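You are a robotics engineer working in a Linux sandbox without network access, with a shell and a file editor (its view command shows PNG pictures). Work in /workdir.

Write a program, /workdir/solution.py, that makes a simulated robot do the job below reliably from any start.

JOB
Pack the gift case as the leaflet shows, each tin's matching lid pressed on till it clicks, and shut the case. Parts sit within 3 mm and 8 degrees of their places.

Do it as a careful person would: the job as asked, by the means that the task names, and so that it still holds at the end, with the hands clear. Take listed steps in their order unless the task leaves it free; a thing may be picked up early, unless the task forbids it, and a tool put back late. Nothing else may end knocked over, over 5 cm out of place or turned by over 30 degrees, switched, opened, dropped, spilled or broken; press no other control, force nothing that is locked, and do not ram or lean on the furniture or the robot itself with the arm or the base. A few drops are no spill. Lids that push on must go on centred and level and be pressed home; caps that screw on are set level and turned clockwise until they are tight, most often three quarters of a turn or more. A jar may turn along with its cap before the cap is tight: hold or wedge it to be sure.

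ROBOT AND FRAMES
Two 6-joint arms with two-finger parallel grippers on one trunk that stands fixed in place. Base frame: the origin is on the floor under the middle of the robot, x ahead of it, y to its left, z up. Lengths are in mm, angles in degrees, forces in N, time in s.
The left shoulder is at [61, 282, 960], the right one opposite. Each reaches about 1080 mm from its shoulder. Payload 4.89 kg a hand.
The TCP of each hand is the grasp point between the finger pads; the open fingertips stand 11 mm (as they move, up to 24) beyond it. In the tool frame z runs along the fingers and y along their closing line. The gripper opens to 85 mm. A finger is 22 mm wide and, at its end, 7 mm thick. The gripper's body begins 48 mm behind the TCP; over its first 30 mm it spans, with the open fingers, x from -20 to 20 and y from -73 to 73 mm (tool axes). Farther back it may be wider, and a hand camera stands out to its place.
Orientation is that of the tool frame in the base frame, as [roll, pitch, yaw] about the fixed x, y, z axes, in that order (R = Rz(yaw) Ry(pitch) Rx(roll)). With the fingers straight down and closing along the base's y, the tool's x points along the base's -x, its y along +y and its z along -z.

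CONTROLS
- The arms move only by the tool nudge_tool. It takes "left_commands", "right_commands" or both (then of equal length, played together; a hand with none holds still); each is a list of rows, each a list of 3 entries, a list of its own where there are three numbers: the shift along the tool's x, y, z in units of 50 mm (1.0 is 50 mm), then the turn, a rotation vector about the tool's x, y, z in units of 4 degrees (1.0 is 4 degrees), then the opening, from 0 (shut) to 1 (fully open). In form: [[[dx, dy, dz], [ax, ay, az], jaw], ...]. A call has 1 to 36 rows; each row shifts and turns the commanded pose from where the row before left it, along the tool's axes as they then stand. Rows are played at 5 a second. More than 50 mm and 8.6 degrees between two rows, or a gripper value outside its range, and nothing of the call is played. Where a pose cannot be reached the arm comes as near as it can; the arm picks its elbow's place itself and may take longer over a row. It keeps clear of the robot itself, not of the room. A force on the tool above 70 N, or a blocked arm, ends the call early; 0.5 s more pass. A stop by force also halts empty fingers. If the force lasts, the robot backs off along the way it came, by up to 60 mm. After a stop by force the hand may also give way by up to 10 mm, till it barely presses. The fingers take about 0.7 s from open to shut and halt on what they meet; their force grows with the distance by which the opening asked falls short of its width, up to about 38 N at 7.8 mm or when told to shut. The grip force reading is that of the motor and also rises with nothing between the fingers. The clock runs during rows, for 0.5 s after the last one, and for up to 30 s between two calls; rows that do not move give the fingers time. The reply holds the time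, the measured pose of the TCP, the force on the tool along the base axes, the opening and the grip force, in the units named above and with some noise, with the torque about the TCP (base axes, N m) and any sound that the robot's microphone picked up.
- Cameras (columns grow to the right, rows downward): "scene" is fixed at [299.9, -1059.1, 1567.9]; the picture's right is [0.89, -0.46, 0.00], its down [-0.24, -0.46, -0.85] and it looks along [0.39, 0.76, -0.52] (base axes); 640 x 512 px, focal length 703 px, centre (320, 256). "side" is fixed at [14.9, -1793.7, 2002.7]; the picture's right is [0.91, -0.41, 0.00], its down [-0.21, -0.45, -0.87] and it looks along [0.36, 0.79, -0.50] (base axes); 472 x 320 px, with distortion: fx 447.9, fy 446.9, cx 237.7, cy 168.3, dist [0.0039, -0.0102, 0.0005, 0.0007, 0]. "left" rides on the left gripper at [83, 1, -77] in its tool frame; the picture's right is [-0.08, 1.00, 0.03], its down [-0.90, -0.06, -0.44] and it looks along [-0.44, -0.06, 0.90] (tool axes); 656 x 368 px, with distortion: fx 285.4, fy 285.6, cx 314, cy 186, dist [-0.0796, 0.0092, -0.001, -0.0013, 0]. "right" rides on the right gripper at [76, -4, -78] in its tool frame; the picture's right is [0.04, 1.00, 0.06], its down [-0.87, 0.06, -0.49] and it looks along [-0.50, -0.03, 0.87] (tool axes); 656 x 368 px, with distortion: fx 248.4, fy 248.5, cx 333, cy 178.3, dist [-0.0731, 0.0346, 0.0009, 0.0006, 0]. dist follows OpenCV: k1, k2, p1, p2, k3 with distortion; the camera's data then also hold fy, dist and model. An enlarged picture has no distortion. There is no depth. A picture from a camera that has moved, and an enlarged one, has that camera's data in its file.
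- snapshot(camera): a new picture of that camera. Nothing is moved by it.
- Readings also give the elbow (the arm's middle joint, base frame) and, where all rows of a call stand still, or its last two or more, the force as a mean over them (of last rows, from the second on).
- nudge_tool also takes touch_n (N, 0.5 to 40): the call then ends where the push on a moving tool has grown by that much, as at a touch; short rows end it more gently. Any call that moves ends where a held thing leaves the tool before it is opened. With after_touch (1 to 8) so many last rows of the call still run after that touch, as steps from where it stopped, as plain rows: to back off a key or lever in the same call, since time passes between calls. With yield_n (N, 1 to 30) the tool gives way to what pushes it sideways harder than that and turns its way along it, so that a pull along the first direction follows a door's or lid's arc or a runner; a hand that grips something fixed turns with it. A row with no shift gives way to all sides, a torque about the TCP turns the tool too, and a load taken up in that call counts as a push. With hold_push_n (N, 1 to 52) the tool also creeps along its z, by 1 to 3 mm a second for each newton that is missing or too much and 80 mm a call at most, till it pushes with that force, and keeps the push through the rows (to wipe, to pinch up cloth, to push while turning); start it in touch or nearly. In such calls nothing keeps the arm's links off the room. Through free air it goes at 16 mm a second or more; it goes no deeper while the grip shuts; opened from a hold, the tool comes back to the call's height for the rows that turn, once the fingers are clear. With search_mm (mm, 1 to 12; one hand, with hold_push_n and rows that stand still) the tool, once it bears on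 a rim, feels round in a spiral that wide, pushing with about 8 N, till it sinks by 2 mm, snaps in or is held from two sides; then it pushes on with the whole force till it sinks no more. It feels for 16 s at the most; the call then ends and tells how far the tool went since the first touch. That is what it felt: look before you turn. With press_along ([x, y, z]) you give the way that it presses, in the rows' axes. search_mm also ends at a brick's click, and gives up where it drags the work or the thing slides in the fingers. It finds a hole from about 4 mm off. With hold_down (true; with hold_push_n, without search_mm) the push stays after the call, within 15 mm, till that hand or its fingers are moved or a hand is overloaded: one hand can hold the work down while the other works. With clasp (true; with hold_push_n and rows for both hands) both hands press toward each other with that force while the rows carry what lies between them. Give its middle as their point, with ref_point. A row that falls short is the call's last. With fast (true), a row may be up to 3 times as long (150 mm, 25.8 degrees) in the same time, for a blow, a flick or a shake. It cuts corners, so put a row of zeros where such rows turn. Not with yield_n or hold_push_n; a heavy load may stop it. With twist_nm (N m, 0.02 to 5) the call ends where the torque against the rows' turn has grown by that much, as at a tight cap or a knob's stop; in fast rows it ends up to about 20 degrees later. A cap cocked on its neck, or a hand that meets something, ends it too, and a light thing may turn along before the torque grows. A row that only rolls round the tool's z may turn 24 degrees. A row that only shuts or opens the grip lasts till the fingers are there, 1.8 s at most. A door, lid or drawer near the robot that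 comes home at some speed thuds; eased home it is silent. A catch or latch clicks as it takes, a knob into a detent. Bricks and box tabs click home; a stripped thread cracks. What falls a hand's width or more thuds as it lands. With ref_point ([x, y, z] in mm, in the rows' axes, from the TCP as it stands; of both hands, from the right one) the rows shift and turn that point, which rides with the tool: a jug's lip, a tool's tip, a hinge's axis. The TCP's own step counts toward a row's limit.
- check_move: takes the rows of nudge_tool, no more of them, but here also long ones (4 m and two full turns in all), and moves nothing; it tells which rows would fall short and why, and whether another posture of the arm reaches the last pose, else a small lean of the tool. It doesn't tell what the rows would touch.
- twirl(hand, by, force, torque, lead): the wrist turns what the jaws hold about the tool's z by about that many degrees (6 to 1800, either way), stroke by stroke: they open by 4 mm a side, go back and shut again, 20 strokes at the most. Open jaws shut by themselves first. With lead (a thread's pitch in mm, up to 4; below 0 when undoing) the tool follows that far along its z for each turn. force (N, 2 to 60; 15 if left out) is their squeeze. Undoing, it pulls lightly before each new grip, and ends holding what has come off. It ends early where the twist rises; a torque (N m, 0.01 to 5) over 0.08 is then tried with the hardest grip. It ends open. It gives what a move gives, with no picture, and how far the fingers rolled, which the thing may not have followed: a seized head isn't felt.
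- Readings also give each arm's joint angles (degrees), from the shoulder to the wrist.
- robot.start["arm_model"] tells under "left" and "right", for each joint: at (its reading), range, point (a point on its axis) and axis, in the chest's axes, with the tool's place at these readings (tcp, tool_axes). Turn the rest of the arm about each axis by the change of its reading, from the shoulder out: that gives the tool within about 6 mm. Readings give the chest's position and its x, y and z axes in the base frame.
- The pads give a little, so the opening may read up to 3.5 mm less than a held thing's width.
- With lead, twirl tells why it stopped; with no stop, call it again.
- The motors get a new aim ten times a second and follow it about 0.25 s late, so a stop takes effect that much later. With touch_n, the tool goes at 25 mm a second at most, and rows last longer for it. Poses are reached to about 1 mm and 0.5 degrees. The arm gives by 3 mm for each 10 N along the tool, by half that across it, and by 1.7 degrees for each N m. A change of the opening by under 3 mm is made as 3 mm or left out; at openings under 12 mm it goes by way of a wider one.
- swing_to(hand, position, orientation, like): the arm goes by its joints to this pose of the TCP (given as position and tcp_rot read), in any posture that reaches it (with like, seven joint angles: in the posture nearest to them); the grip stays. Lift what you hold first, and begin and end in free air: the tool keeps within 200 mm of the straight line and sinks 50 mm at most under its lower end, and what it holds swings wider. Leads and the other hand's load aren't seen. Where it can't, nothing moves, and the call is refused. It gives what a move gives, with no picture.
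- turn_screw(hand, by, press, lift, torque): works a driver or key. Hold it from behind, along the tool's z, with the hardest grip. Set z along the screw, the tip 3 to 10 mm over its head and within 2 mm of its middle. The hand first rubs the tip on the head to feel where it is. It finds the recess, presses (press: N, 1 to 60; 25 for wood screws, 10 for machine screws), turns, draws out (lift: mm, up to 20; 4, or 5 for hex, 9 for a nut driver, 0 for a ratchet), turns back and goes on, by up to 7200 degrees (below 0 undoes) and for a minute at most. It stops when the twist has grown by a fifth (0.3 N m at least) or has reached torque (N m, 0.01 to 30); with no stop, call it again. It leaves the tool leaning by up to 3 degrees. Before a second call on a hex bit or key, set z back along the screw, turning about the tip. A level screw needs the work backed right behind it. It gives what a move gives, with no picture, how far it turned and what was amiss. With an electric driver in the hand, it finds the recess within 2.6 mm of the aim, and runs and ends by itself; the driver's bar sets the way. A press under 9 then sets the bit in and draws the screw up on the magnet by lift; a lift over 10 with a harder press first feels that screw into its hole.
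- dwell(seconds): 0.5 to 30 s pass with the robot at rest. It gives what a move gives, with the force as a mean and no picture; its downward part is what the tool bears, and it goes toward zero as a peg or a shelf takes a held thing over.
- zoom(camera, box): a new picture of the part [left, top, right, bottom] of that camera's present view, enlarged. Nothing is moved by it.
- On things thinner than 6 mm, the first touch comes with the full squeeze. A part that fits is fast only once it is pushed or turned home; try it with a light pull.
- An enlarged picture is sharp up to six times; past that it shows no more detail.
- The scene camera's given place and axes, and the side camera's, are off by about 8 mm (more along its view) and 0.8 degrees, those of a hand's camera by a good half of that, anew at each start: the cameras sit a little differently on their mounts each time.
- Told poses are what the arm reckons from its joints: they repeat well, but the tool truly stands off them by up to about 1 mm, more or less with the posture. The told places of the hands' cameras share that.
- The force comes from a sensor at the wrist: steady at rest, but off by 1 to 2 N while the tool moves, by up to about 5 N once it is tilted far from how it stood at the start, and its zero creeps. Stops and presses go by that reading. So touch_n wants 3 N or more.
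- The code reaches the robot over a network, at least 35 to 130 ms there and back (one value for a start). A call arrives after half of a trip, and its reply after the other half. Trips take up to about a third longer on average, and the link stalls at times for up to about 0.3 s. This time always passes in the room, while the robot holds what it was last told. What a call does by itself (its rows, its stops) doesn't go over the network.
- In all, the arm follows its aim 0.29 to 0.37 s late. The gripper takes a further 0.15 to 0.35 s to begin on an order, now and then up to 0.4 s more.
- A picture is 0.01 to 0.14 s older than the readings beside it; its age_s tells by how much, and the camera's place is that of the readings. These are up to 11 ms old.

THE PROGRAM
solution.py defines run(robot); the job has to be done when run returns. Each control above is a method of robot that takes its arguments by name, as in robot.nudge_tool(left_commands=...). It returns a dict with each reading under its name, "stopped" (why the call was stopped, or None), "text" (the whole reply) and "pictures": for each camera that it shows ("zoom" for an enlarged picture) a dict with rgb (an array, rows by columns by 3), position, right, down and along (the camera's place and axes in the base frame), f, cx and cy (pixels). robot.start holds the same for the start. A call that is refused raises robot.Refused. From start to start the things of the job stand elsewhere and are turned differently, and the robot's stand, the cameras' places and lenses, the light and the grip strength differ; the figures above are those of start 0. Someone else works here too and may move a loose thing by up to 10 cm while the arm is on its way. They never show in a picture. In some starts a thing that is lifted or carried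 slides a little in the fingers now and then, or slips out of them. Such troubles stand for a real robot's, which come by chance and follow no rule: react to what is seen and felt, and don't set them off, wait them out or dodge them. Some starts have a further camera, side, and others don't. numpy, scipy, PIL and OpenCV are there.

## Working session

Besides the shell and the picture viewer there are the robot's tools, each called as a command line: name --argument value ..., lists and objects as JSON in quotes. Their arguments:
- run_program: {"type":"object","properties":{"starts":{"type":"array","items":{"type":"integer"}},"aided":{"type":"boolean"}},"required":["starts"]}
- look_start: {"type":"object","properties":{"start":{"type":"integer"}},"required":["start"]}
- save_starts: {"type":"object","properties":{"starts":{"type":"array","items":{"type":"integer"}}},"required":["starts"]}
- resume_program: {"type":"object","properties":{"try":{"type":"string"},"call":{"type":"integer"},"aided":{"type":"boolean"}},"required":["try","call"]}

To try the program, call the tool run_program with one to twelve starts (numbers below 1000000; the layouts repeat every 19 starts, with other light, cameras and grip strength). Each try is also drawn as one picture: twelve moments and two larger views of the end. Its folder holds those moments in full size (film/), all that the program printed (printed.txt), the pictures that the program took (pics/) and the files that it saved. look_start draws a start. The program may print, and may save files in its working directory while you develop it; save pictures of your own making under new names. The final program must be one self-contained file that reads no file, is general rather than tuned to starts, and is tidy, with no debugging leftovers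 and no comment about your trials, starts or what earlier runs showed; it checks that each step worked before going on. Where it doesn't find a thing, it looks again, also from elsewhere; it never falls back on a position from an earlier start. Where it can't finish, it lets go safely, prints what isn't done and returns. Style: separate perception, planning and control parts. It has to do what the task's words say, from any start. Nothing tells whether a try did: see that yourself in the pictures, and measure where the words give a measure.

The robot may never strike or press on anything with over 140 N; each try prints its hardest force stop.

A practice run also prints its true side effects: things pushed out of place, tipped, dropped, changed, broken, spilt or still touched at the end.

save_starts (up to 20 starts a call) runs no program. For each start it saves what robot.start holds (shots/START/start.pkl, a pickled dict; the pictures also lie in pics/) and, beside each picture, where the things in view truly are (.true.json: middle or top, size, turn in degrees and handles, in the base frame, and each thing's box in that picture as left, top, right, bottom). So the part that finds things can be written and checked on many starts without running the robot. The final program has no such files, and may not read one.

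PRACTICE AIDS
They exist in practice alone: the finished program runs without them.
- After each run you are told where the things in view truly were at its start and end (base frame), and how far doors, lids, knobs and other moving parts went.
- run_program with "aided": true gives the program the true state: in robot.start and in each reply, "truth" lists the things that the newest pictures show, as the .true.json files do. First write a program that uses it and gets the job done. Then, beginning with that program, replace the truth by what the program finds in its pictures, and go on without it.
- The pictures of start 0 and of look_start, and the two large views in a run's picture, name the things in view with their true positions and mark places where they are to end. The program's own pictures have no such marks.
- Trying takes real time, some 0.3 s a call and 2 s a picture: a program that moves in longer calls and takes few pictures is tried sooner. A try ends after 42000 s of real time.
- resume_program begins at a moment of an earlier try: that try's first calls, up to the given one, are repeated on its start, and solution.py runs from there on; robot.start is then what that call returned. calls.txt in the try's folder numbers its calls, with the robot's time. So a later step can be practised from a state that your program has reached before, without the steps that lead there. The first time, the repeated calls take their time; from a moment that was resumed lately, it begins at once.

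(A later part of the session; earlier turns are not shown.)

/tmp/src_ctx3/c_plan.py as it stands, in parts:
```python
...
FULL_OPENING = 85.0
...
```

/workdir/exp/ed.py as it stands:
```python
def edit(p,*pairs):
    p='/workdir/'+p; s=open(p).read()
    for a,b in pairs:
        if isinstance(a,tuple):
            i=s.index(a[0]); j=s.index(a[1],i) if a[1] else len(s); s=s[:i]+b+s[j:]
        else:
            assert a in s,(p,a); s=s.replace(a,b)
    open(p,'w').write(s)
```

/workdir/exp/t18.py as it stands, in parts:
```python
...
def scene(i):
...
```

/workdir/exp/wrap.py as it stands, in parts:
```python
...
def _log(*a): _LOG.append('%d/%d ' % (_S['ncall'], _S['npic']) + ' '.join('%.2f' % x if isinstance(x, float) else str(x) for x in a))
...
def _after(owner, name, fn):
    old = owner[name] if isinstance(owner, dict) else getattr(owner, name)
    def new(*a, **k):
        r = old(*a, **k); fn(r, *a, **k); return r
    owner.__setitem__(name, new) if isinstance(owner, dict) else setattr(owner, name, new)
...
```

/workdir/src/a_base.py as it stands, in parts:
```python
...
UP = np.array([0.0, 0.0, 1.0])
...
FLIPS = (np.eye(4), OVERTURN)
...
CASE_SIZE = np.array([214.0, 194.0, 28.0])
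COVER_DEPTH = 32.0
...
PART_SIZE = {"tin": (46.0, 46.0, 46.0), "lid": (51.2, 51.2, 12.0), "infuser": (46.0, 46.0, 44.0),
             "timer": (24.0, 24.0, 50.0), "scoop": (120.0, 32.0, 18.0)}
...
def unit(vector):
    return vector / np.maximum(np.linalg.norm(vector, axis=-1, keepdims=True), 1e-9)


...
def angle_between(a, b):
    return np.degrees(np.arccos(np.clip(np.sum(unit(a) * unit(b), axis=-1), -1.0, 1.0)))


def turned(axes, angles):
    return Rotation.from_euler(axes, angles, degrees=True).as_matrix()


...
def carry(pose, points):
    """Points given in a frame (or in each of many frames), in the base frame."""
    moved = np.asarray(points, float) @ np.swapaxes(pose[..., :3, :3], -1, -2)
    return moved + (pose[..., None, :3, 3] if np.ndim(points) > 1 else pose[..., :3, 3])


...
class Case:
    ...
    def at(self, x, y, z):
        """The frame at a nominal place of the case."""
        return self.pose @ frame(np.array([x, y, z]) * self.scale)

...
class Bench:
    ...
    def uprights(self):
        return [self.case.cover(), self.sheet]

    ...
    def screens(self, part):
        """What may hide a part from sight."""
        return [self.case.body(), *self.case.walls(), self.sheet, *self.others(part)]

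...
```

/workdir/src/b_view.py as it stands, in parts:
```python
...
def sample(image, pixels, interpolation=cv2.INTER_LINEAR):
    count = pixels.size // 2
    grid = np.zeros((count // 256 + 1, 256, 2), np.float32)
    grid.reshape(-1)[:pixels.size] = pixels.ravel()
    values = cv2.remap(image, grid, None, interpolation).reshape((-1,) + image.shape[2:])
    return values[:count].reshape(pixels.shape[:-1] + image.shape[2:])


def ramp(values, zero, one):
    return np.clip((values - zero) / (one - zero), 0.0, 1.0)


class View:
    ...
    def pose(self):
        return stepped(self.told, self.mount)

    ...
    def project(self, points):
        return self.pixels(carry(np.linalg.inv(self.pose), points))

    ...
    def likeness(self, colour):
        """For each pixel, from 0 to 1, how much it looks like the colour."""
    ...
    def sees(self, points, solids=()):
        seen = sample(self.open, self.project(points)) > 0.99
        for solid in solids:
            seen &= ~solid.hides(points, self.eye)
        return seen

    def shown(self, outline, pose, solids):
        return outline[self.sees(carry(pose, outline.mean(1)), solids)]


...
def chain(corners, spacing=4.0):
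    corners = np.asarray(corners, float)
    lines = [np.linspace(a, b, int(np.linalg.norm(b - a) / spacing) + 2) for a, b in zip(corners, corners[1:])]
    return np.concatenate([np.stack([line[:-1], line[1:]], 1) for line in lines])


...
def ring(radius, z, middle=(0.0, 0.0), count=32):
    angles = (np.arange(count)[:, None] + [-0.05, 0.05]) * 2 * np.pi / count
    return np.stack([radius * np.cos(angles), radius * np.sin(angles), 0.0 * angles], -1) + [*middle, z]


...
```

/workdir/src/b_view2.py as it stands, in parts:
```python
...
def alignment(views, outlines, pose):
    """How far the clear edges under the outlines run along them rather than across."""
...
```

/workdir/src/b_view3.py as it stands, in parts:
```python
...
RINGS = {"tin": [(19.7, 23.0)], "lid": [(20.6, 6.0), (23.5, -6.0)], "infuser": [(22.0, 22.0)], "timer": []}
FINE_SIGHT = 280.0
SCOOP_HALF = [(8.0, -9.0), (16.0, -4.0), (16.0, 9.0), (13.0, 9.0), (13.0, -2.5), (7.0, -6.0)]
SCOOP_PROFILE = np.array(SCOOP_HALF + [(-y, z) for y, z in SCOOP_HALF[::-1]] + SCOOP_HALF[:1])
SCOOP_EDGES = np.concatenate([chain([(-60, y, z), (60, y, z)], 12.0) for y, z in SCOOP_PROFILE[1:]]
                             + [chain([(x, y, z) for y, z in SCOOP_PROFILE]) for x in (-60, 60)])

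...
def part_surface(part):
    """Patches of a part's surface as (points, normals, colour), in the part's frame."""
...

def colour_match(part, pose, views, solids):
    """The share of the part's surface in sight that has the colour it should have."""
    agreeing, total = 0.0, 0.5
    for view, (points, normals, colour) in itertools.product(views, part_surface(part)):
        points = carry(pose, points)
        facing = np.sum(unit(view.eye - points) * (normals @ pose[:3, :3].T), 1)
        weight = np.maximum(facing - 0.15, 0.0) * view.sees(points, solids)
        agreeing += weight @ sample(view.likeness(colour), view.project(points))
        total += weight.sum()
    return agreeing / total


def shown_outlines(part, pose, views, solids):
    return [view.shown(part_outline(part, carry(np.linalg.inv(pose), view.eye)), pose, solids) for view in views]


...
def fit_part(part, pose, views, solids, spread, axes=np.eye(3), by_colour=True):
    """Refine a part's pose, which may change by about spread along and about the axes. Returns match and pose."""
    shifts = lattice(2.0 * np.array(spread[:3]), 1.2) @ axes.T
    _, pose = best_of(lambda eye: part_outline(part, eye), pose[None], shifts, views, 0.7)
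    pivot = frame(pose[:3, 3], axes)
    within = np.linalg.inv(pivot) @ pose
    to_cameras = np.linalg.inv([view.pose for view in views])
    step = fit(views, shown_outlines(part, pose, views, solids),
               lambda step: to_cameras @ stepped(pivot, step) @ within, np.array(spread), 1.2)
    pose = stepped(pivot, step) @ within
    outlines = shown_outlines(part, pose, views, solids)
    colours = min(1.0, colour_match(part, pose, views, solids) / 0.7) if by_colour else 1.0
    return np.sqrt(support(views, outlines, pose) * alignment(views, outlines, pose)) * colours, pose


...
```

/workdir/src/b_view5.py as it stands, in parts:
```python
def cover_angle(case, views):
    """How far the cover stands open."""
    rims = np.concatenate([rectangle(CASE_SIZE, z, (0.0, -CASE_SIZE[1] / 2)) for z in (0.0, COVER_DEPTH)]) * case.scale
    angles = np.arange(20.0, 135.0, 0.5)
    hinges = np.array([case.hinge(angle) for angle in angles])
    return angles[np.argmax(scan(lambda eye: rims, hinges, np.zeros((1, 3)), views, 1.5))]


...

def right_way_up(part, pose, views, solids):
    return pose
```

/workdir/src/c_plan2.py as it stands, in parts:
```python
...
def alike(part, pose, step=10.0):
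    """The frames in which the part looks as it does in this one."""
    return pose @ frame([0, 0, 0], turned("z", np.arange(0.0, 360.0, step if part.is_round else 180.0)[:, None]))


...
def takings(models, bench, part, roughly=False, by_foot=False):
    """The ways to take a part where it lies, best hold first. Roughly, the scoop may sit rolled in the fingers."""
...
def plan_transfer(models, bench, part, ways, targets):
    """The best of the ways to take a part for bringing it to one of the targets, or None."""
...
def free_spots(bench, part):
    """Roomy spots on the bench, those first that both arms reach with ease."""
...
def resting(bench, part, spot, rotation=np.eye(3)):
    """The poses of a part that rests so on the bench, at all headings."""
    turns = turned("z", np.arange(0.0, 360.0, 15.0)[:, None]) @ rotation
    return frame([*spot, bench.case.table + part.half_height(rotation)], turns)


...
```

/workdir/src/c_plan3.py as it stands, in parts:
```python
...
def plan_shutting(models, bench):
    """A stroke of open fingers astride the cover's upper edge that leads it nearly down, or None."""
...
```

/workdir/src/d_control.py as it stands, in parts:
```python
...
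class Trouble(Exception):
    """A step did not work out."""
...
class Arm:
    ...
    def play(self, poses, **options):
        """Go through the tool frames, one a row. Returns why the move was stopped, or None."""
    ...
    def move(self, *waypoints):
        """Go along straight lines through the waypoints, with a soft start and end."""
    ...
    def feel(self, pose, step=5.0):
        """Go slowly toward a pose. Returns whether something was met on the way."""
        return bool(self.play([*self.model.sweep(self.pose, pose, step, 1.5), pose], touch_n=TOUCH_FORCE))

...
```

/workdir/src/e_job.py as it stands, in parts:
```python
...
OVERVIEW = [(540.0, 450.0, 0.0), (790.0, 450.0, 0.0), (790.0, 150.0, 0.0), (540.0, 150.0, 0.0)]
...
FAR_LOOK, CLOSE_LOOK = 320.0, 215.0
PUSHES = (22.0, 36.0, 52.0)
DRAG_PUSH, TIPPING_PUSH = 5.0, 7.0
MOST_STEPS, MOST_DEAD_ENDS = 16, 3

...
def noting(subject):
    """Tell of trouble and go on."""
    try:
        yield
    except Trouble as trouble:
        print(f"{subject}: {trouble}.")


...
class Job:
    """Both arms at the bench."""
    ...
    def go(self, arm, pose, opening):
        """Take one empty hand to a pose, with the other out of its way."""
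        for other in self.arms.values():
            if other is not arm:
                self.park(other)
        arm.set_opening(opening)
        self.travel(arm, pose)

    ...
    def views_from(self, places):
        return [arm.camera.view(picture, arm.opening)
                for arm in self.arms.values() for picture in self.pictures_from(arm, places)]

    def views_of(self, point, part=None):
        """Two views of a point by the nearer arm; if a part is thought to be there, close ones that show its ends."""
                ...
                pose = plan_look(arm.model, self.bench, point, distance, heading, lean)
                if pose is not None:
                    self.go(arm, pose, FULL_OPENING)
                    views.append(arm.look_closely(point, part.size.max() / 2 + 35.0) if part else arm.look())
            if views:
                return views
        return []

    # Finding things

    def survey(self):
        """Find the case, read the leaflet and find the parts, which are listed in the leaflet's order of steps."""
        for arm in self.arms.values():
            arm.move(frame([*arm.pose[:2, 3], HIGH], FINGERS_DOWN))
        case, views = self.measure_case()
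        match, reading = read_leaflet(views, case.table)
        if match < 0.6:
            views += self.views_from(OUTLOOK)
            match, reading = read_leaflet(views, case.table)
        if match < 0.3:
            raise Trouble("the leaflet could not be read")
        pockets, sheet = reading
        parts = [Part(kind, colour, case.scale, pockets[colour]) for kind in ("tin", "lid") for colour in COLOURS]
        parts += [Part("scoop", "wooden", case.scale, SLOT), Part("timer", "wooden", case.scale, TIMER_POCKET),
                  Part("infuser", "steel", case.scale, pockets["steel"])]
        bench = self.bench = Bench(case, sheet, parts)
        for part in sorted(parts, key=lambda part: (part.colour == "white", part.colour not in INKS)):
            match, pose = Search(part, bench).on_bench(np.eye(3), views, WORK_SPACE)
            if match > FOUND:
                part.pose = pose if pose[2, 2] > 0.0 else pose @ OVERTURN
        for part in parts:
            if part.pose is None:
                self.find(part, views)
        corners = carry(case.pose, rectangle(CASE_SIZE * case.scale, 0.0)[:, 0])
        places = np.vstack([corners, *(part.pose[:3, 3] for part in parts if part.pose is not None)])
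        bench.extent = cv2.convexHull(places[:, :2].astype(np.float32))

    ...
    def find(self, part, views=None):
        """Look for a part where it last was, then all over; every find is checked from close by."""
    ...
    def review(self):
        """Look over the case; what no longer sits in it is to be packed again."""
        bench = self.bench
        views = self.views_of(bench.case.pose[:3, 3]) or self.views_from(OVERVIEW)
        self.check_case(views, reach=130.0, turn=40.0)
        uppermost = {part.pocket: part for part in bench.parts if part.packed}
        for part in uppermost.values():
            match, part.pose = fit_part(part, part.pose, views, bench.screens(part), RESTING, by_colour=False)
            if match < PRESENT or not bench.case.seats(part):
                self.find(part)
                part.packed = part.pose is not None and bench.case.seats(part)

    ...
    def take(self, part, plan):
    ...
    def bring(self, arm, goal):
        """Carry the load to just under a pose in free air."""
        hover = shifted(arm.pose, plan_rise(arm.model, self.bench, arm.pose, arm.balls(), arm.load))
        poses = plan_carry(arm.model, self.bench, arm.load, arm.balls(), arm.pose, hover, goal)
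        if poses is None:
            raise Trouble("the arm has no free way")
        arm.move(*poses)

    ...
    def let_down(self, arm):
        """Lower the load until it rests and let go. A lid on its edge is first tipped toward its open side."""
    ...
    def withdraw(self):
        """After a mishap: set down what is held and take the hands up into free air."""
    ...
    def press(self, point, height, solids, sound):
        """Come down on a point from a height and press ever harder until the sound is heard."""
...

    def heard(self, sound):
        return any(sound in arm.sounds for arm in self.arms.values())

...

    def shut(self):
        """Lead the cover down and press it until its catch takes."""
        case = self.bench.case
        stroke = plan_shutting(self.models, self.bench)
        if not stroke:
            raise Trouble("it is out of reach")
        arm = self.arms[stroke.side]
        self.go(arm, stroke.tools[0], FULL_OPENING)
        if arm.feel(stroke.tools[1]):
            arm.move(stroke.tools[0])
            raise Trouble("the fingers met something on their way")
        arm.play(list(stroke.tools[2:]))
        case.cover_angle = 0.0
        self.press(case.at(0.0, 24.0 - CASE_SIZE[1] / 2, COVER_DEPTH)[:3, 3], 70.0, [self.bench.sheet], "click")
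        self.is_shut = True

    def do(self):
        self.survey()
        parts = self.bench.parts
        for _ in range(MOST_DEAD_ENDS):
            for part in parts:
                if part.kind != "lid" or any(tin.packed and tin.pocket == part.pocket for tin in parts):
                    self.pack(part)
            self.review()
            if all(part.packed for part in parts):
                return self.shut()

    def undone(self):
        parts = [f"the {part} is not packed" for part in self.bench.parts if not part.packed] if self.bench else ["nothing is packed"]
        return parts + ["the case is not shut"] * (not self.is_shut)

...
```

```bash
cd /workdir/exp && export OMP_NUM_THREADS=1 OPENBLAS_NUM_THREADS=1 && cat > t19.py <<'E'
from t18 import *
from collections import defaultdict
def cm2(part, pose, views, solids):
    agreeing, total = Counter(), Counter()
    for view, (points, normals, colour) in itertools.product(views, part_surface(part)):
        points = carry(pose, points)
        facing = np.sum(unit(view.eye - points) * (normals @ pose[:3, :3].T), 1)
        weight = np.maximum(facing - 0.15, 0.0) * view.sees(points, solids)
        agreeing[colour] += weight @ sample(view.likeness(colour), view.project(points))
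        total[colour] += weight.sum()
    return np.prod([(agreeing[c] + 0.2) / (total[c] + 0.5) for c in total]) ** (1 / len(total))
R=defaultdict(list)
for i in range(19):
    W,V=scene(i)
    for p in W.parts:
        row=[]
        for f in (colour_match,cm2):
            vals={}
            for o in W.parts:
                if o.kind!=p.kind and {o.kind,p.kind}!={'tin','infuser'}: continue
                vs=sorted([v for v in V if v.sees(o.pose[None,:3,3])[0]],key=lambda v:np.linalg.norm(v.eye-o.pose[:3,3]))[:4]
                vals[o]=f(p,o.pose,vs,W.screens(o))
            t=vals.pop(p); row+=[t,max(vals.values(),default=0)]
        R[str(p)].append(row)
for k,v in R.items():
    v=np.array(v); print('%-14s'%k,' | '.join('true %.2f..%.2f wrong %.2f..%.2f margin %.2f'%(v[:,a].min(),v[:,a].mean(),v[:,a+1].mean(),v[:,a+1].max(),(v[:,a]-v[:,a+1]).min()) for a in (0,2)))
E
time python t19.py
```

```text
white tin      true 0.79..0.97 wrong 0.76..0.83 margin 0.08 | true 0.75..0.96 wrong 0.56..0.73 margin 0.23
blue tin       true 0.79..0.91 wrong 0.74..0.79 margin 0.09 | true 0.71..0.87 wrong 0.14..0.19 margin 0.57
yellow tin     true 0.83..0.90 wrong 0.73..0.79 margin 0.05 | true 0.73..0.84 wrong 0.23..0.31 margin 0.47
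red tin        true 0.85..0.93 wrong 0.74..0.79 margin 0.06 | true 0.78..0.88 wrong 0.14..0.16 margin 0.63
green tin      true 0.83..0.93 wrong 0.74..0.79 margin 0.10 | true 0.83..0.91 wrong 0.15..0.19 margin 0.65
white lid      true 0.88..0.96 wrong 0.19..0.41 margin 0.56 | true 0.88..0.96 wrong 0.19..0.42 margin 0.55
blue lid       true 0.58..0.79 wrong 0.00..0.01 margin 0.58 | true 0.58..0.80 wrong 0.01..0.02 margin 0.57
yellow lid     true 0.40..0.70 wrong 0.03..0.08 margin 0.37 | true 0.41..0.71 wrong 0.04..0.08 margin 0.37
red lid        true 0.49..0.75 wrong 0.00..0.03 margin 0.49 | true 0.50..0.76 wrong 0.01..0.03 margin 0.49
green lid      true 0.54..0.82 wrong 0.05..0.19 margin 0.52 | true 0.55..0.83 wrong 0.05..0.19 margin 0.52
wooden scoop   true 0.55..0.77 wrong 0.00..0.00 margin 0.55 | true 0.56..0.77 wrong 0.00..0.00 margin 0.56
wooden timer   true 0.53..0.80 wrong 0.00..0.00 margin 0.53 | true 0.53..0.67 wrong 0.00..0.00 margin 0.53
steel infuser  true 0.72..0.84 wrong 0.17..0.28 margin 0.51 | true 0.80..0.88 wrong 0.14..0.31 margin 0.57
real	0m48.018s
user	0m46.663s
sys	0m1.770s
```

```bash
cd /workdir/exp && export OMP_NUM_THREADS=1 OPENBLAS_NUM_THREADS=1 && python - <<'E'
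from ed import edit
edit('src/b_view3.py',
(('def colour_match(','def shown_outlines('),'''def colour_match(part, pose, views, solids):
    """How far the part's surface in sight has the colours that it should have; each colour counts alike."""
    agreeing, total = Counter(), Counter()
    for view, (points, normals, colour) in itertools.product(views, part_surface(part)):
        points = carry(pose, points)
        facing = np.sum(unit(view.eye - points) * (normals @ pose[:3, :3].T), 1)
        weight = np.maximum(facing - 0.15, 0.0) * view.sees(points, solids)
        agreeing[colour] += weight @ sample(view.likeness(colour), view.project(points))
        total[colour] += weight.sum()
    return np.prod([(agreeing[colour] + 0.2) / (total[colour] + 0.5) for colour in total]) ** (1 / len(total))


'''),
('min(1.0, colour_match(part, pose, views, solids) / 0.7) if','ramp(colour_match(part, pose, views, solids), 0.05, 0.6) if'),
('''[chain([(-60, y, z), (60, y, z)], 12.0) for y, z in SCOOP_PROFILE[1:]]
                             + [chain([(x, y, z) for y, z in SCOOP_PROFILE]) for''','''[chain([(-60, y, z), (60, y, z)], 12.0) for y, z in SCOOP_PROFILE[1:]]
                             + [chain([(x, y, z) for y, z in SCOOP_PROFILE], 7.0) for'''))
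E
sed -i 's/for i in range(19):/for i in map(int,sys.argv[1:]):/' t17.py; (python t17.py 0 1 2 3 4 5 6 7 8 9 > /tmp/a.txt 2>&1 &) ; python t17.py 10 11 12 13 14 15 16 17 18; sleep 45; cat /tmp/a.txt
```

```text
case [ 0.52 -0.14  0.26 -0.16  0.86] [1.61 1.05 1.32 0.35 0.89] 0.7882760581150077
tin            true 0.49..0.57 false 0.20..0.31 margin 0.18 err 1.0..2.4
lid            true 0.45..0.72 false 0.05..0.26 margin 0.25 err 1.1..2.2
wooden scoop   true 0.40..0.45 false 0.22..0.30 margin 0.16 err 1.3..2.9
wooden timer   true 0.44..0.51 false 0.06..0.18 margin 0.33 err 1.1..1.8
steel infuser  true 0.47..0.53 false 0.21..0.26 margin 0.24 err 1.0..1.7
white tin      true 0.49..0.55 false 0.25..0.28 margin 0.23 err 1.5..2.5
white lid      true 0.44..0.63 false 0.28..0.42 margin 0.15 err 1.0..1.7
```

```bash
cat /tmp/a.txt; cd /workdir && cat exp/mock.py exp/mk exp/lg; grep -n -A14 "SHUT" runs/016_start0/log.txt | cut -c1-150
```

```text
case [ 0.02  0.26  0.43 -0.14  0.83] [0.54 0.94 0.85 0.51 0.89] 0.764285161161243
tin            true 0.52..0.57 false 0.20..0.26 margin 0.28 err 0.8..1.4
lid            true 0.47..0.73 false 0.04..0.27 margin 0.33 err 0.9..1.4
wooden scoop   true 0.42..0.47 false 0.25..0.32 margin 0.18 err 1.0..1.6
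wooden timer   true 0.48..0.52 false 0.03..0.09 margin 0.39 err 0.6..1.0
steel infuser  true 0.52..0.55 false 0.21..0.26 margin 0.30 err 0.9..1.3
white tin      true 0.43..0.57 false 0.24..0.28 margin 0.16 err 1.0..1.8
white lid      true 0.57..0.65 false 0.25..0.35 margin 0.30 err 0.8..1.6
"""kinematic stand-in for the robot, with perception replaced by the truth: tests logic and planning. mock.py SLIPRATE layouts..."""
import dev,copy,t9
from dev import *
G=vars(dev)
class Mock:
    class Refused(Exception): pass
    def __init__(s,i,rate,seed):
        s.W,s.models=t9.world(i%19); s.start=copy.deepcopy(t9.D[i%19][1]); s.rng=np.random.default_rng(seed); s.rate=rate
        s.pose={h:frame(s.start[h+'_position'],turned('xyz',s.start[h+'_tcp_rot'])) for h in s.models}; s.w={h:85. for h in s.models}
        s.held=None; s.calls=0; s.rows=0; s.notes=[]; s.P={str(p):p for p in s.W.parts}; s.snapped=set(); s.drops=0
    def height(s,pts,skip):
        c=s.W.case; l=carry(np.linalg.inv(c.pose),pts)/c.scale; h=np.where((abs(l[:,:2])<CASE_SIZE[:2]/2).all(1),c.top,c.table)
        for xy,r in [(p,POCKET_RADIUS+.7) for p in POCKETS]+[(TIMER_POCKET,TIMER_POCKET_RADIUS+.7)]: h[np.linalg.norm(l[:,:2]-xy,axis=1)<r]=c.top-POCKET_DEPTH*c.scale
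        h[(abs(l[:,:2]-SLOT)<np.array(SLOT_SIZE)/2).all(1)]=c.top-SLOT_DEPTH*c.scale
        if c.cover_angle<5: h[h>c.table]=c.top+COVER_DEPTH*c.scale
        return h
    def touching(s,h):
        b=part_balls(s.held[0],s.held[1]) if s.held and s.held[2]==h else s.models[h].hand_balls(s.w[h])[:18]
        pts=carry(s.pose[h],b[:,:3]); p=s.held and s.held[0]
        if (pts[:,2]<s.height(pts,p)-0.01).any(): return True
        if p and p.kind=='lid': pts=carry(p.pose,[[0,0,p.size[2]/2-LID_PLATE-LID_PLAY]])
        return any(o.solid().distance(pts).min()<-.01 for o in s.W.parts if o is not p)
    def drop(s,p):
        c=s.W.case; s.drops+=1
        for k in range(999):
            lean=s.rng.choice([0,0,90,180] if p.kind in('tin','infuser','timer') else [0,0,180]); R=turned('yz',[lean,s.rng.uniform(0,360)])
            pose=frame([*(p.pose[:2,3]+s.rng.normal(0,20+k,2)),0],R); pts=carry(pose,np.vstack([part_balls(p,np.eye(4))[:,:3],[0,0,0]])); hs=s.height(pts,p)
            pose[2,3]=hs.max()+p.half_height(R); pts[:,2]+=pose[2,3]
            if hs.max()>c.table and hs.min()==c.table: continue
            if min(o.distance(pts).min() for o in s.W.others(p,True)+s.W.uprights())>1: break
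        p.pose=pose; s.notes.append('drop(%s %d%s)'%(p,lean,' on case'*int(hs.max()>c.table)))
    def snapshot(s,camera): return {'pictures':{camera:None}}
    def nudge_tool(s,touch_n=None,hold_push_n=None,press_along=None,**k):
        (key,rows),=k.items(); h=key[:-9]; s.calls+=1; stopped=None; heard=''; m=s.models[h]
        assert 1<=len(rows)<=36
        for sh,tu,jaw in rows:
            st=np.r_[np.array(sh)*50,np.array(tu)*4]; assert np.linalg.norm(st[:3])<=50 and np.linalg.norm(st[3:])<=8.6,st; s.rows+=1
            a=s.pose[h]
            for f in np.linspace(0,1,9)[1:] if touch_n else [1]:
                s.pose[h]=stepped(a,st*f)
                if s.held and s.held[2]==h: s.held[0].pose=s.pose[h]@np.linalg.inv(s.held[1])
                if touch_n and s.touching(h): stopped='touch'; break
            if not m.posture(s.pose[h][None])[0][0]: s.note('reach')
            w=jaw*85; tcp=carry(s.pose[h],[[x,0,fingertip(w)-z] for x in(-10,0,10) for z in (2,8)])
            if s.held and s.held[2]==h:
                if w>s.w[h]:
                    p=s.held[0]; s.held=None; s.w[h]=w
                    if p.kind=='lid' and abs(p.pose[2,2])<.5: p.pose=frame([*p.pose[:2,3],s.W.case.table+p.size[2]/2])
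                elif s.rng.random()<s.rate*np.linalg.norm(st[:3])/400: p=s.held[0]; s.held=None; s.drop(p); s.w[h]=w; stopped='the held thing left the tool'
            else:
                for p in s.W.parts:
                    if w<p.size[1]<s.w[h] and p.solid().distance(tcp).min()<0: s.held=(p,np.linalg.inv(p.pose)@s.pose[h],h); w=p.size[1]
                s.w[h]=w
            b=m.hand_balls(s.w[h]); mine=s.held and s.held[2]==h and s.held[0]
            if mine: b=np.vstack([b,part_balls(mine,s.held[1])])
            for p in s.W.parts:
                if p is not mine and -1e9<m.clearance(s.pose[h][None],b,[p.solid()])[0]<-1.5 and not(mine and mine.kind=='lid' and mine.pocket==p.pocket) and not stopped: s.note('hit %s'%p)
            if -1e9<m.clearance(s.pose[h][None],b,[s.W.sheet])[0]<0: s.note('hit sheet')
            c=s.W.case
            while c.cover_angle>0 and -1e9<m.clearance(s.pose[h][None],b,[c.cover()])[0]<0:
                if len(s.snapped)<5: s.note('hit cover'); break
                c.cover_angle=c.cover_angle-1 if c.cover_angle>60 else 0
            if hold_push_n:
                for p in s.W.parts:
                    if p.solid().distance(tcp).min()<5 and c.cover_angle and not s.held:
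                        p.pose=shifted(p.pose,(s.pose[h]-a)[:3,3])
                        if hold_push_n>20 and p.kind=='lid': heard='snap'; s.snapped.add(p)
                if not c.cover_angle: heard='click'
            if stopped: break
        r={'stopped':stopped,'heard':heard}
        for h,p in s.pose.items(): r.update({h+'_position':p[:3,3],h+'_tcp_rot':Rotation.from_matrix(p[:3,:3]).as_euler('xyz',degrees=True),h+'_opening':s.w[h]})
        return r
    def note(s,t):
        f=sys._getframe(); names=[]
        while f:
            if f.f_code.co_filename.endswith('e_job.py'): names.append(f.f_code.co_name); part=f.f_locals.get('part','')
            if names and names[-1] in('advance','do','pack'): break
            f=f.f_back
        t='%s@%s:%s;'%(t,'<'.join(names[:-1]),part)
        if t not in s.notes: s.notes.append(t)
def trial(i,rate):
    R=Mock(i,rate,i)
    def survey(job):
        for arm in job.arms.values(): arm.move(frame([*arm.pose[:2,3],HIGH],FINGERS_DOWN))
        job.bench=copy.deepcopy(R.W)
    Job.survey=survey; Arm.look=Arm.look_closely=lambda a,*k:type('V',(),dict(sees=lambda *a:np.ones(1)))
    def true(p,like=None):
        t=R.P[str(p)].pose.copy()
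        if like is None: return t
        a=alike(p,t,.5); return a[np.argmax(np.sum(a[:,:3,:3]*like[:3,:3],(1,2)))]
    G['fit_part']=lambda p,pose,*a,**k:(.7,true(p,pose)) if apart(pose,true(p))<8 else (.1,pose)
    Search.anywhere=lambda s,*a,**k:(.7,true(s.part)); G['right_way_up']=lambda p,pose,*a:pose
    G['measure_hold']=lambda p,tool,hold,*a:(.7,np.linalg.inv(true(p,tool@np.linalg.inv(hold)))@tool)
    G['refit_case']=lambda b,*a:(.8,R.W.case.pose)
    G['cover_angle']=lambda *a:R.W.case.cover_angle
    G['print']=lambda t:R.notes.append('['+t+']') if 'slipped' not in t and '['+t+']' not in R.notes else 0
    for k,f in globals().get('EXTRA',{}).items(): G[k]=f
    t=time.time(); run(R)
    print(i,'ok' if all(R.W.case.seats(p) for p in R.W.parts) and len(R.snapped)==5 and not R.W.case.cover_angle else 'FAIL',R.calls,R.rows,'%.0fs'%(time.time()-t),*[n for n in R.notes if 'packed and shut' not in n][:30],flush=True)
    return R
if __name__=='__main__':
    for i in map(int,sys.argv[2:]): trial(i,float(sys.argv[1]))
#!/bin/bash
# mk RATE layouts...
export OMP_NUM_THREADS=1 OPENBLAS_NUM_THREADS=1; cd /workdir/exp; r=$1; shift; a=("$@"); n=$(( (${#a[@]}+1)/2 ))
python mock.py $r ${a[@]:0:n} > /tmp/a.txt 2>&1 & python mock.py $r ${a[@]:n} > /tmp/b.txt 2>&1; wait; cat /tmp/a.txt /tmp/b.txt | cut -c1-${W:-330}
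#!/bin/bash
# lg RUN FROM N [all]: N lines of a run's log from the first match
f=$(ls -d /workdir/runs/$1)/log.txt
if [ -n "$4" ]; then sed -n "/$2/,\$p" $f | head -$3 | cut -c1-125 | sed 's/stopped in row/stop/; s/  */ /g'; else grep -v '^[0-9/]*     ' $f | sed -n "/$2/,\$p" | head -$3 | cut -c1-135| sed 's/  */ /g'; fi
300:257/62 SHUT
301-258/62     l 21 [912.3 171.6 960.9] F [-0.4  0.3  0.3] w 85.20  
302-259/62     l 11 touch=6.0 [913.1 161.8 912.1] F [0.1 0.3 0.1] w 85.20  
303-260/62     l 34 [644.  131.4 862.7] F [ 0.2  0.5 -0.1] w 85.20  click
304-261/62     l 2 [644.  131.4 862.8] F [0.1 0.5 0.1] w 0.00  
305-262/62     l 5 [694.2 138.4 888.8] F [-0.3 -0.1 -0.7] w 0.00  
306-263/62     l 15 touch=6.0 [694.4 138.3 821.3] F [-0.4  0.1  0.2] w 0.00  
307-264/62     l 6 touch=6.0 [694.4 138.4 818.8] F [-0.5 -0.2  1.2] w 0.00 stopped in row 4 (left hand): the force on th 
308-265/62     l 5 [694.4 138.2 889. ] F [-0.3 -0.1 -0.5] w 0.00  
309-265/62 WITHDRAW
310-266/62     l 17 [ 451.2  482.2 1077.6] F [-0.3  0.  -0.2] w 0.00  
311-267/62     l 2 [ 450.5  480.9 1079.7] F [-0.2  0.5 -0.1] w 0.00  
```

```bash
cd /workdir/exp && export OMP_NUM_THREADS=1 OPENBLAS_NUM_THREADS=1 && python - <<'E'
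from ed import edit
edit('src/e_job.py',
(('    def shut(self):','    def do(self):'),'''    def lead_cover(self):
        """Lead the cover down by its upper edge."""
        stroke = plan_shutting(self.models, self.bench)
        if not stroke:
            raise Trouble("it is out of reach")
        arm = self.arms[stroke.side]
        self.go(arm, stroke.tools[0], FULL_OPENING)
        if arm.feel(stroke.tools[1]):
            arm.move(stroke.tools[0])
            raise Trouble("the fingers met something on their way")
        arm.play(list(stroke.tools[2:]))

    def shut(self):
        """Bring the cover down, press it until its catch takes, and see that it stays down."""
        case = self.bench.case
        self.listen()
        with noting("The cover"):
            if case.cover_angle > AJAR:
                self.lead_cover()
            self.press(case.at(0.0, 24.0 - CASE_SIZE[1] / 2, COVER_DEPTH)[:3, 3], 70.0, self.bench.uprights()[1:], "click")
        case.cover_angle = cover_angle(case, self.views_of_case())
        self.is_shut = case.cover_angle < 3.0 and self.heard("click")

'''),
('''            if all(part.packed for part in parts):
                return self.shut()
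''','''            if all(part.packed for part in parts):
                break
        for _ in range(MOST_TRIES):
            if all(part.packed for part in parts) and not self.is_shut:
                self.shut()
'''),
('MOST_DEAD_ENDS','MOST_TRIES'),
('PUSHES = (','AJAR = 20.0\nPUSHES = ('),
('''        views = self.views_of(bench.case.pose[:3, 3]) or self.views_from(OVERVIEW)
''','''        views = self.views_of_case()
'''),
('''    # Finding things
''','''    def views_of_case(self):
        return self.views_of(self.bench.case.pose[:3, 3]) or self.views_from(OVERVIEW)

    # Finding things
'''),
('''        for arm in self.arms.values():
            arm.sounds = ""
        arm = self.take''','''        self.listen()
        arm = self.take'''),
('''    def heard(self, sound):''','''    def listen(self):
        for arm in self.arms.values():
            arm.sounds = ""

    def heard(self, sound):'''))
edit('src/b_view5.py',('np.arange(20.0, 135.0, 0.5)','np.arange(0.0, 135.0, 0.5)'))
E
grep -n "def surroundings" -A4 ../src/a_base.py
```

```text
273:    def surroundings(self):
274-        """What an arm in free air keeps its margin from."""
275-        return [slab(self.skyline + 6.0 - ROUTE_MARGIN), *self.uprights()]
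276-
277-    def others(self, part, with_mate=False):
```

```bash
cd /workdir/exp && export OMP_NUM_THREADS=1 OPENBLAS_NUM_THREADS=1 && python - <<'E'
from ed import edit
edit('src/e_job.py',('self.bench.uprights()[1:], "click")','[self.bench.sheet], "click")'))
edit('src/b_view5.py',(('def right_way_up(',None),'''def right_way_up(part, pose, views, solids):
    """The pose or its overturned twin, whichever the part's marks and colours speak for."""
    def evidence(pose):
        total = colour_match(part, pose, views, solids)
        for view, (radius, z) in itertools.product(views, MARKS[part.kind]):
            mark = ring(radius, z) * part.scale
            normals = ring(1.0, 0.0).mean(1) if abs(z) < PART_SIZE[part.kind][2] / 2 else UP * np.sign(z)
            facing = np.sum(unit(carry(np.linalg.inv(pose), view.eye) - mark.mean(1)) * normals, 1) > 0.3
            mark = view.shown(mark[facing], pose, solids)
            total += (alignment([view], [mark], pose) - FAINT) * len(mark) / len(facing)
        return total

    return max(pose @ FLIPS, key=evidence) if part.is_round else pose
'''))
edit('src/b_view3.py',('FINE_SIGHT = 280.0\n','''# Rings by which the ends are told apart from close by, and the alignment from which one counts as seen.
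MARKS = {"tin": [(19.6, 23.0), (23.0, 10.2)], "lid": [(19.9, 6.0), (21.3, 6.0)], "infuser": [(22.0, 22.0)], "timer": []}
FAINT = 0.2
FINE_SIGHT = 280.0
'''))
E
cat > colB.py <<'E'

_MAXT = 14
_NAMES = {'tin': 'gift tin', 'lid': 'gift tin lid', 'infuser': 'tea infuser', 'timer': 'sand timer', 'scoop': 'bamboo scoop'}
def _cmp(part):
    t = part.pose is not None and min([t for t in _S['truth'] or [] if t['name'] == _NAMES[part.kind]], key=lambda t: np.linalg.norm(t['centre'] - part.pose[:3, 3]), default=None)
    _log('TRUE', part, t and np.array(t['centre']) - part.pose[:3, 3], t and t['tilt'], 'thought', part.pose is not None and round(angle_between(part.pose[:3, 2], UP)))
_after(Job, 'find', lambda r, job, part, *a: _cmp(part))
_survey = Job.survey
def _mess(job):
    global TIPPING
    _survey(job); bench = job.bench; P = {str(p): p for p in bench.parts}
    k = int(bench.case.pose[0, 3] * 1000) % len(MESS); _log('MESS', k)
    for name, leans in MESS[k]:
        part = P[name]
        for lean in leans:
            plan = None; ways = takings(job.models, bench, part, by_foot=lean > 100)
            for spot in sorted(free_spots(bench, part), key=lambda s: np.linalg.norm(s - part.pose[:2, 3]))[:5] * bool(lean):
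                ways, unused = itertools.tee(ways)
                plan = plan_transfer(job.models, bench, part, unused, np.concatenate([resting(bench, part, spot, turned('y', s * lean)) for s in (1, -1)]))
                if plan: break
            if lean and not plan: _log('NOPLAN', part, lean); break
            with noting(str(part)):
                if lean:
                    keep, TIPPING = TIPPING, -TIPPING
                    try: arm = job.take(part, plan); job.bring(arm, plan.place.hover); job.let_down(arm)
                    finally: TIPPING = keep
            job.withdraw(); _S['tag'] = ('find', str(part), lean)
            with noting('shoot'): job.find(part)
            _S['tag'] = None
            if part.pose is None: break
    _log('MESSED')
Job.survey = _mess
MESS = [[('steel infuser', (0, 90, 180)), ('wooden timer', (0, 90)), ('white lid', (0, 90))],
        [('white tin', (0, 90, 180)), ('yellow lid', (0, 90)), ('steel infuser', (90,))],
        [('wooden timer', (90, 180)), ('steel infuser', (90, 180)), ('white tin', (90,)), ('wooden scoop', (0,)), ('red lid', (90,))]]
E
./mk 0 0 3 | cut -c1-200; cd ..; cat exp/wrap.py exp/colB.py > /tmp/w.py; ./build.sh /tmp/w.py
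```

```text
0 ok 172 1420 25s
3 ok 180 1542 29s
2065 solution.py
```

run_program --starts '[20,21,22,23,24]' --aided true

```text
start 20: the program ran to its end; ended at 3605 s after 1054 calls; force stops 5, the hardest at 129 N; side effects: none; picture: runs/018_start20/film.png
truly, at the start (base frame, mm): gift case middle [787.0, 166.0, 750.0], turned -74.0 degrees; gift tin middle [873.0, 494.0, 758.0], turned -68.0 degrees; gift tin middle [573.0, 454.0, 758.0], turned 132.0 degrees; gift tin middle [656.0, 355.0, 758.0], turned -78.0 degrees; gift tin middle [588.0, 371.0, 758.0], turned -143.0 degrees; gift tin middle [651.0, 538.0, 758.0], turned -58.0 degrees; tea infuser middle [760.0, 427.0, 757.0], turned 101.0 degrees; sand timer middle [875.0, 556.0, 760.0], turned -102.0 degrees; bamboo scoop middle [853.0, -18.0, 745.0], turned 115.0 degrees; gift tin lid middle [668.0, 60.0, 742.0], turned 9.0 degrees; gift tin lid middle [863.0, -247.0, 742.0], turned -7.0 degrees; gift tin lid middle [613.0, 251.0, 742.0], turned -37.0 degrees; gift tin lid middle [678.0, -140.0, 742.0], turned -159.0 degrees; gift tin lid middle [811.0, -159.0, 742.0], turned 60.0 degrees
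truly, at the end (base frame, mm): gift case middle [791.0, 164.0, 750.0], turned -73.0 degrees; gift tin middle [826.0, 240.0, 764.0], turned -122.0 degrees; gift tin middle [844.0, 180.0, 764.0], turned 88.0 degrees; gift tin middle [862.0, 119.0, 764.0], turned -102.0 degrees; gift tin middle [766.0, 222.0, 764.0], turned -176.0 degrees; gift tin middle [784.0, 162.0, 764.0], turned -147.0 degrees; tea infuser middle [687.0, 458.0, 757.0], turned 101.0 degrees; sand timer middle [875.0, 556.0, 760.0], turned -102.0 degrees; bamboo scoop middle [853.0, -18.0, 745.0], turned 115.0 degrees; gift tin lid middle [668.0, 60.0, 742.0], turned 9.0 degrees; gift tin lid middle [863.0, -247.0, 742.0], turned -7.0 degrees; gift tin lid middle [675.0, -49.0, 742.0], turned 95.0 degrees; gift tin lid middle [766.0, 222.0, 783.0], turned -159.0 degrees; gift tin lid middle [783.0, 162.0, 782.0], turned 111.0 degrees
truly, parts that move: gift case lid turns from 0 (shut) to 110 (open) degrees: 110 at the start, 110 to 110 on the way, 110 at the end
steel infuser: it is not where it should be.
The white lid: it slipped out of the fingers.
The white lid: it does not click home.
The white lid: it does not click home.
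The white lid: it does not click home.
The white lid: it does not click home.
The white lid: it does not click home.
The white lid: it does not click home.
The white lid: it does not click home.
The yellow lid: it is not where it should be.
Looking for the yellow lid: the arm did not get where it was to go.
The yellow lid: the arm did not get where it was to go.
Looking for the yellow lid: the arm did not get where it was to go.
The yellow lid: the arm did not get where it was to go.
dev abort
calls 1054 pics 363 real 7250 cpu 3729

start 21: the program ran to its end; ended at 1996 s after 698 calls; force stops 4, the hardest at 86 N; side effects: none; picture: runs/018_start21/film.png
truly, at the start (base frame, mm): gift case middle [783.0, 77.0, 746.0], turned -96.0 degrees; gift tin middle [812.0, 453.0, 754.0], turned 12.0 degrees; gift tin middle [847.0, 224.0, 754.0], turned 172.0 degrees; gift tin middle [634.0, 414.0, 754.0], turned -112.0 degrees; gift tin middle [996.0, 308.0, 754.0], turned -172.0 degrees; gift tin middle [944.0, 175.0, 754.0], turned -87.0 degrees; tea infuser middle [641.0, 233.0, 753.0], turned -42.0 degrees; sand timer middle [738.0, 293.0, 756.0], turned -51.0 degrees; bamboo scoop middle [865.0, -86.0, 741.0], turned 159.0 degrees; gift tin lid middle [733.0, -304.0, 738.0], turned 71.0 degrees; gift tin lid middle [825.0, -437.0, 738.0], turned 103.0 degrees; gift tin lid middle [907.0, -251.0, 738.0], turned -113.0 degrees; gift tin lid middle [780.0, -136.0, 738.0], turned -76.0 degrees; gift tin lid middle [674.0, -68.0, 738.0], turned -45.0 degrees; gift case lid middle [928.0, 62.0, 837.0], turned to 110.0 degrees (shut 0.0, open 110.0)
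truly, at the end (base frame, mm): gift case middle [783.0, 76.0, 746.0], turned -96.0 degrees; gift tin middle [845.0, 131.0, 760.0], turned -44.0 degrees; gift tin middle [837.0, 69.0, 760.0], turned 125.0 degrees; gift tin middle [831.0, 8.0, 760.0], turned -156.0 degrees; gift tin middle [783.0, 138.0, 760.0], turned -1.0 degrees; gift tin middle [776.0, 76.0, 760.0], turned -7.0 degrees; tea infuser middle [768.0, 14.0, 759.0], turned -43.0 degrees; sand timer middle [713.0, 15.0, 762.0], turned -78.0 degrees; bamboo scoop middle [724.0, 110.0, 759.0], turned 84.0 degrees; gift tin lid middle [845.0, 131.0, 779.0], turned 112.0 degrees; gift tin lid middle [837.0, 69.0, 779.0], turned 147.0 degrees; gift tin lid middle [831.0, 8.0, 779.0], turned 105.0 degrees; gift tin lid middle [783.0, 138.0, 779.0], turned 178.0 degrees; gift tin lid middle [776.0, 76.0, 779.0], turned -61.0 degrees
truly, parts that move: gift case lid turns from 0 (shut) to 110 (open) degrees: 110 at the start, -0 to 110 on the way, -0 at the end
shoot: the arm did not get where it was to go.
The white lid: it is not where it should be.
The yellow lid: the arm did not get where it was to go.
Looking for the yellow lid: the arm did not get where it was to go.
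The yellow lid: it does not go into its place.
Looking for the yellow lid: the arm did not get where it was to go.
The yellow lid: it is not where it should be.
The steel infuser: it does not go into its place.
The case is packed and shut.
calls 698 pics 208 real 3275 cpu 1014

start 22: the program ran to its end; ended at 4323 s after 1254 calls; force stops 11, the hardest at 106 N; side effects: none; picture: runs/018_start22/film.png
truly, at the start (base frame, mm): gift case middle [794.0, 146.0, 748.0], turned -101.0 degrees; gift tin middle [756.0, 476.0, 757.0], turned -146.0 degrees; gift tin middle [827.0, 480.0, 757.0], turned -110.0 degrees; gift tin middle [675.0, 436.0, 757.0], turned 106.0 degrees; gift tin middle [969.0, 295.0, 757.0], turned -74.0 degrees; gift tin middle [644.0, 342.0, 757.0], turned -50.0 degrees; tea infuser middle [875.0, 413.0, 756.0], turned -162.0 degrees; sand timer middle [815.0, 319.0, 759.0], turned -51.0 degrees; bamboo scoop middle [981.0, -106.0, 743.0], turned 129.0 degrees; gift tin lid middle [792.0, -188.0, 740.0], turned -33.0 degrees; gift tin lid middle [874.0, -97.0, 740.0], turned -175.0 degrees; gift tin lid middle [906.0, -169.0, 740.0], turned 180.0 degrees; gift tin lid middle [688.0, -58.0, 740.0], turned -94.0 degrees; gift tin lid middle [794.0, -63.0, 740.0], turned -126.0 degrees
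truly, at the end (base frame, mm): gift case middle [796.0, 138.0, 748.0], turned -104.0 degrees; gift tin middle [870.0, 189.0, 763.0], turned -140.0 degrees; gift tin middle [854.0, 124.0, 763.0], turned -164.0 degrees; gift tin middle [837.0, 59.0, 763.0], turned 57.0 degrees; gift tin middle [805.0, 204.0, 763.0], turned -178.0 degrees; gift tin middle [788.0, 140.0, 763.0], turned -74.0 degrees; tea infuser middle [890.0, 359.0, 756.0], turned 165.0 degrees; sand timer middle [953.0, 245.0, 746.0], turned -102.0 degrees; bamboo scoop middle [739.0, 182.0, 762.0], turned 76.0 degrees; gift tin lid middle [870.0, 189.0, 783.0], turned 23.0 degrees; gift tin lid middle [854.0, 124.0, 783.0], turned -149.0 degrees; gift tin lid middle [837.0, 59.0, 783.0], turned -143.0 degrees; gift tin lid middle [805.0, 204.0, 783.0], turned -28.0 degrees; gift tin lid middle [788.0, 140.0, 783.0], turned -9.0 degrees
truly, parts that move: gift case lid turns from 0 (shut) to 110 (open) degrees: 110 at the start, 110 to 110 on the way, 110 at the end
shoot: the arm did not get where it was to go.
The yellow tin: the case is not where it should be.
The white lid: it is not where it should be.
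The white lid: it is not where it should be.
The white lid: it is not where it should be.
The wooden timer: the arm did not get where it was to go.
The wooden timer: the arm did not get where it was to go.
Looking for the wooden timer: the arm did not get where it was to go.
The wooden timer: the arm did not get where it was to go.
Looking for the wooden timer: the arm did not get where it was to go.
The wooden timer: the arm did not get where it was to go.
Looking for the wooden timer: the arm did not get where it was to go.
The wooden timer: the arm did not get where it was to go.
Looking for the wooden timer: the arm did not get where it was to go.
dev abort
calls 1254 pics 455 real 5873 cpu 2090

start 23: the program ran to its end; ended at 4980 s after 1205 calls; force stops 1, the hardest at 89 N; side effects: none; picture: runs/018_start23/film.png
truly, at the start (base frame, mm): gift case middle [863.0, -71.0, 754.0], turned 90.0 degrees; gift tin middle [864.0, 217.0, 762.0], turned -10.0 degrees; gift tin middle [691.0, 187.0, 762.0], turned 138.0 degrees; gift tin middle [951.0, 261.0, 762.0], turned -161.0 degrees; gift tin middle [866.0, 364.0, 762.0], turned -98.0 degrees; gift tin middle [688.0, 254.0, 762.0], turned -92.0 degrees; tea infuser middle [722.0, 354.0, 761.0], turned 77.0 degrees; sand timer middle [881.0, 119.0, 764.0], turned -6.0 degrees; bamboo scoop middle [821.0, -289.0, 749.0], turned 174.0 degrees; gift tin lid middle [850.0, -411.0, 746.0], turned 169.0 degrees; gift tin lid middle [660.0, -147.0, 746.0], turned -164.0 degrees; gift tin lid middle [737.0, -424.0, 746.0], turned 39.0 degrees; gift tin lid middle [669.0, -401.0, 746.0], turned -136.0 degrees; gift tin lid middle [672.0, -300.0, 746.0], turned 170.0 degrees; gift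 case lid middle [710.0, -72.0, 849.0], turned to 110.0 degrees (shut 0.0, open 110.0)
truly, at the end (base frame, mm): gift case middle [865.0, -67.0, 754.0], turned 91.0 degrees; gift tin middle [809.0, -134.0, 768.0], turned 122.0 degrees; gift tin middle [808.0, -68.0, 768.0], turned 9.0 degrees; gift tin middle [807.0, -3.0, 768.0], turned 40.0 degrees; gift tin middle [874.0, -132.0, 768.0], turned -177.0 degrees; gift tin middle [871.0, -68.0, 768.0], turned -11.0 degrees; tea infuser middle [774.0, 321.0, 763.0], turned -179.0 degrees; sand timer middle [849.0, 56.0, 752.0], turned -91.0 degrees; bamboo scoop middle [821.0, -289.0, 749.0], turned 174.0 degrees; gift tin lid middle [850.0, -411.0, 746.0], turned 169.0 degrees; gift tin lid middle [737.0, -424.0, 746.0], turned 39.0 degrees; gift tin lid middle [669.0, -401.0, 746.0], turned -136.0 degrees; gift tin lid middle [867.0, -73.0, 797.0], turned 97.0 degrees; gift case lid middle [712.0, -70.0, 849.0], turned to 110.0 degrees (shut 0.0, open 110.0); leaflet middle [1032.0, -466.0, 865.0], turned -89.0 degrees
truly, parts that move: gift case lid turns from 0 (shut) to 110 (open) degrees: 110 at the start, 110 to 110 on the way, 110 at the end
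The white lid: the arm did not get where it was to go.
The white lid: it is not where it should be.
The white lid: it is not where it should be.
The white lid: it does not click home.
The white lid: it does not go into its place.
Looking for the white lid: the arm did not get where it was to go.
The white lid: the arm did not get where it was to go.
The white lid: it is not where it should be.
The white lid: the case is not where it should be.
The white lid: it is not where it should be.
The white lid: it is not where it should be.
The white lid: it is not where it should be.
The white lid: it is not where it should be.
The white lid: it is not where it should be.
dev abort
calls 1205 pics 471 real 9890 cpu 5730

start 24: the program ran to its end; ended at 1870 s after 636 calls; force stops 0; side effects: none; picture: runs/018_start24/film.png
truly, at the start (base frame, mm): gift case middle [860.0, -187.0, 743.0], turned 63.0 degrees; gift tin middle [627.0, 113.0, 751.0], turned 146.0 degrees; gift tin middle [717.0, 102.0, 751.0], turned -72.0 degrees; gift tin middle [847.0, 75.0, 751.0], turned -96.0 degrees; gift tin middle [980.0, 120.0, 751.0], turned 161.0 degrees; gift tin middle [693.0, -23.0, 751.0], turned -161.0 degrees; tea infuser middle [605.0, -3.0, 750.0], turned 153.0 degrees; sand timer middle [971.0, 37.0, 753.0], turned -166.0 degrees; bamboo scoop middle [803.0, -483.0, 738.0], turned 25.0 degrees; gift tin lid middle [602.0, -542.0, 735.0], turned 47.0 degrees; gift tin lid middle [695.0, -479.0, 735.0], turned -33.0 degrees; gift tin lid middle [773.0, -341.0, 735.0], turned 94.0 degrees; gift tin lid middle [549.0, -403.0, 735.0], turned -39.0 degrees; gift tin lid middle [648.0, -365.0, 735.0], turned -8.0 degrees; gift case lid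 middle [728.0, -121.0, 834.0], turned to 110.0 degrees (shut 0.0, open 110.0)
truly, at the end (base frame, mm): gift case middle [860.0, -185.0, 743.0], turned 64.0 degrees; gift tin middle [784.0, -217.0, 757.0], turned -130.0 degrees; gift tin middle [811.0, -160.0, 757.0], turned 13.0 degrees; gift tin middle [839.0, -104.0, 757.0], turned 28.0 degrees; gift tin middle [840.0, -244.0, 757.0], turned 105.0 degrees; gift tin middle [868.0, -188.0, 757.0], turned 32.0 degrees; tea infuser middle [894.0, -132.0, 756.0], turned -74.0 degrees; sand timer middle [947.0, -151.0, 759.0], turned -122.0 degrees; bamboo scoop middle [904.0, -238.0, 756.0], turned -116.0 degrees; gift tin lid middle [784.0, -217.0, 776.0], turned -168.0 degrees; gift tin lid middle [811.0, -160.0, 776.0], turned 101.0 degrees; gift tin lid middle [839.0, -104.0, 776.0], turned 34.0 degrees; gift tin lid middle [840.0, -244.0, 776.0], turned -5.0 degrees; gift tin lid middle [868.0, -188.0, 776.0], turned 16.0 degrees
truly, parts that move: gift case lid turns from 0 (shut) to 110 (open) degrees: 110 at the start, -0 to 110 on the way, -0 at the end
The yellow lid: it is not where it should be.
The steel infuser: it does not go into its place.
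The steel infuser: it does not go into its place.
The case is packed and shut.
calls 636 pics 179 real 3762 cpu 1437
```

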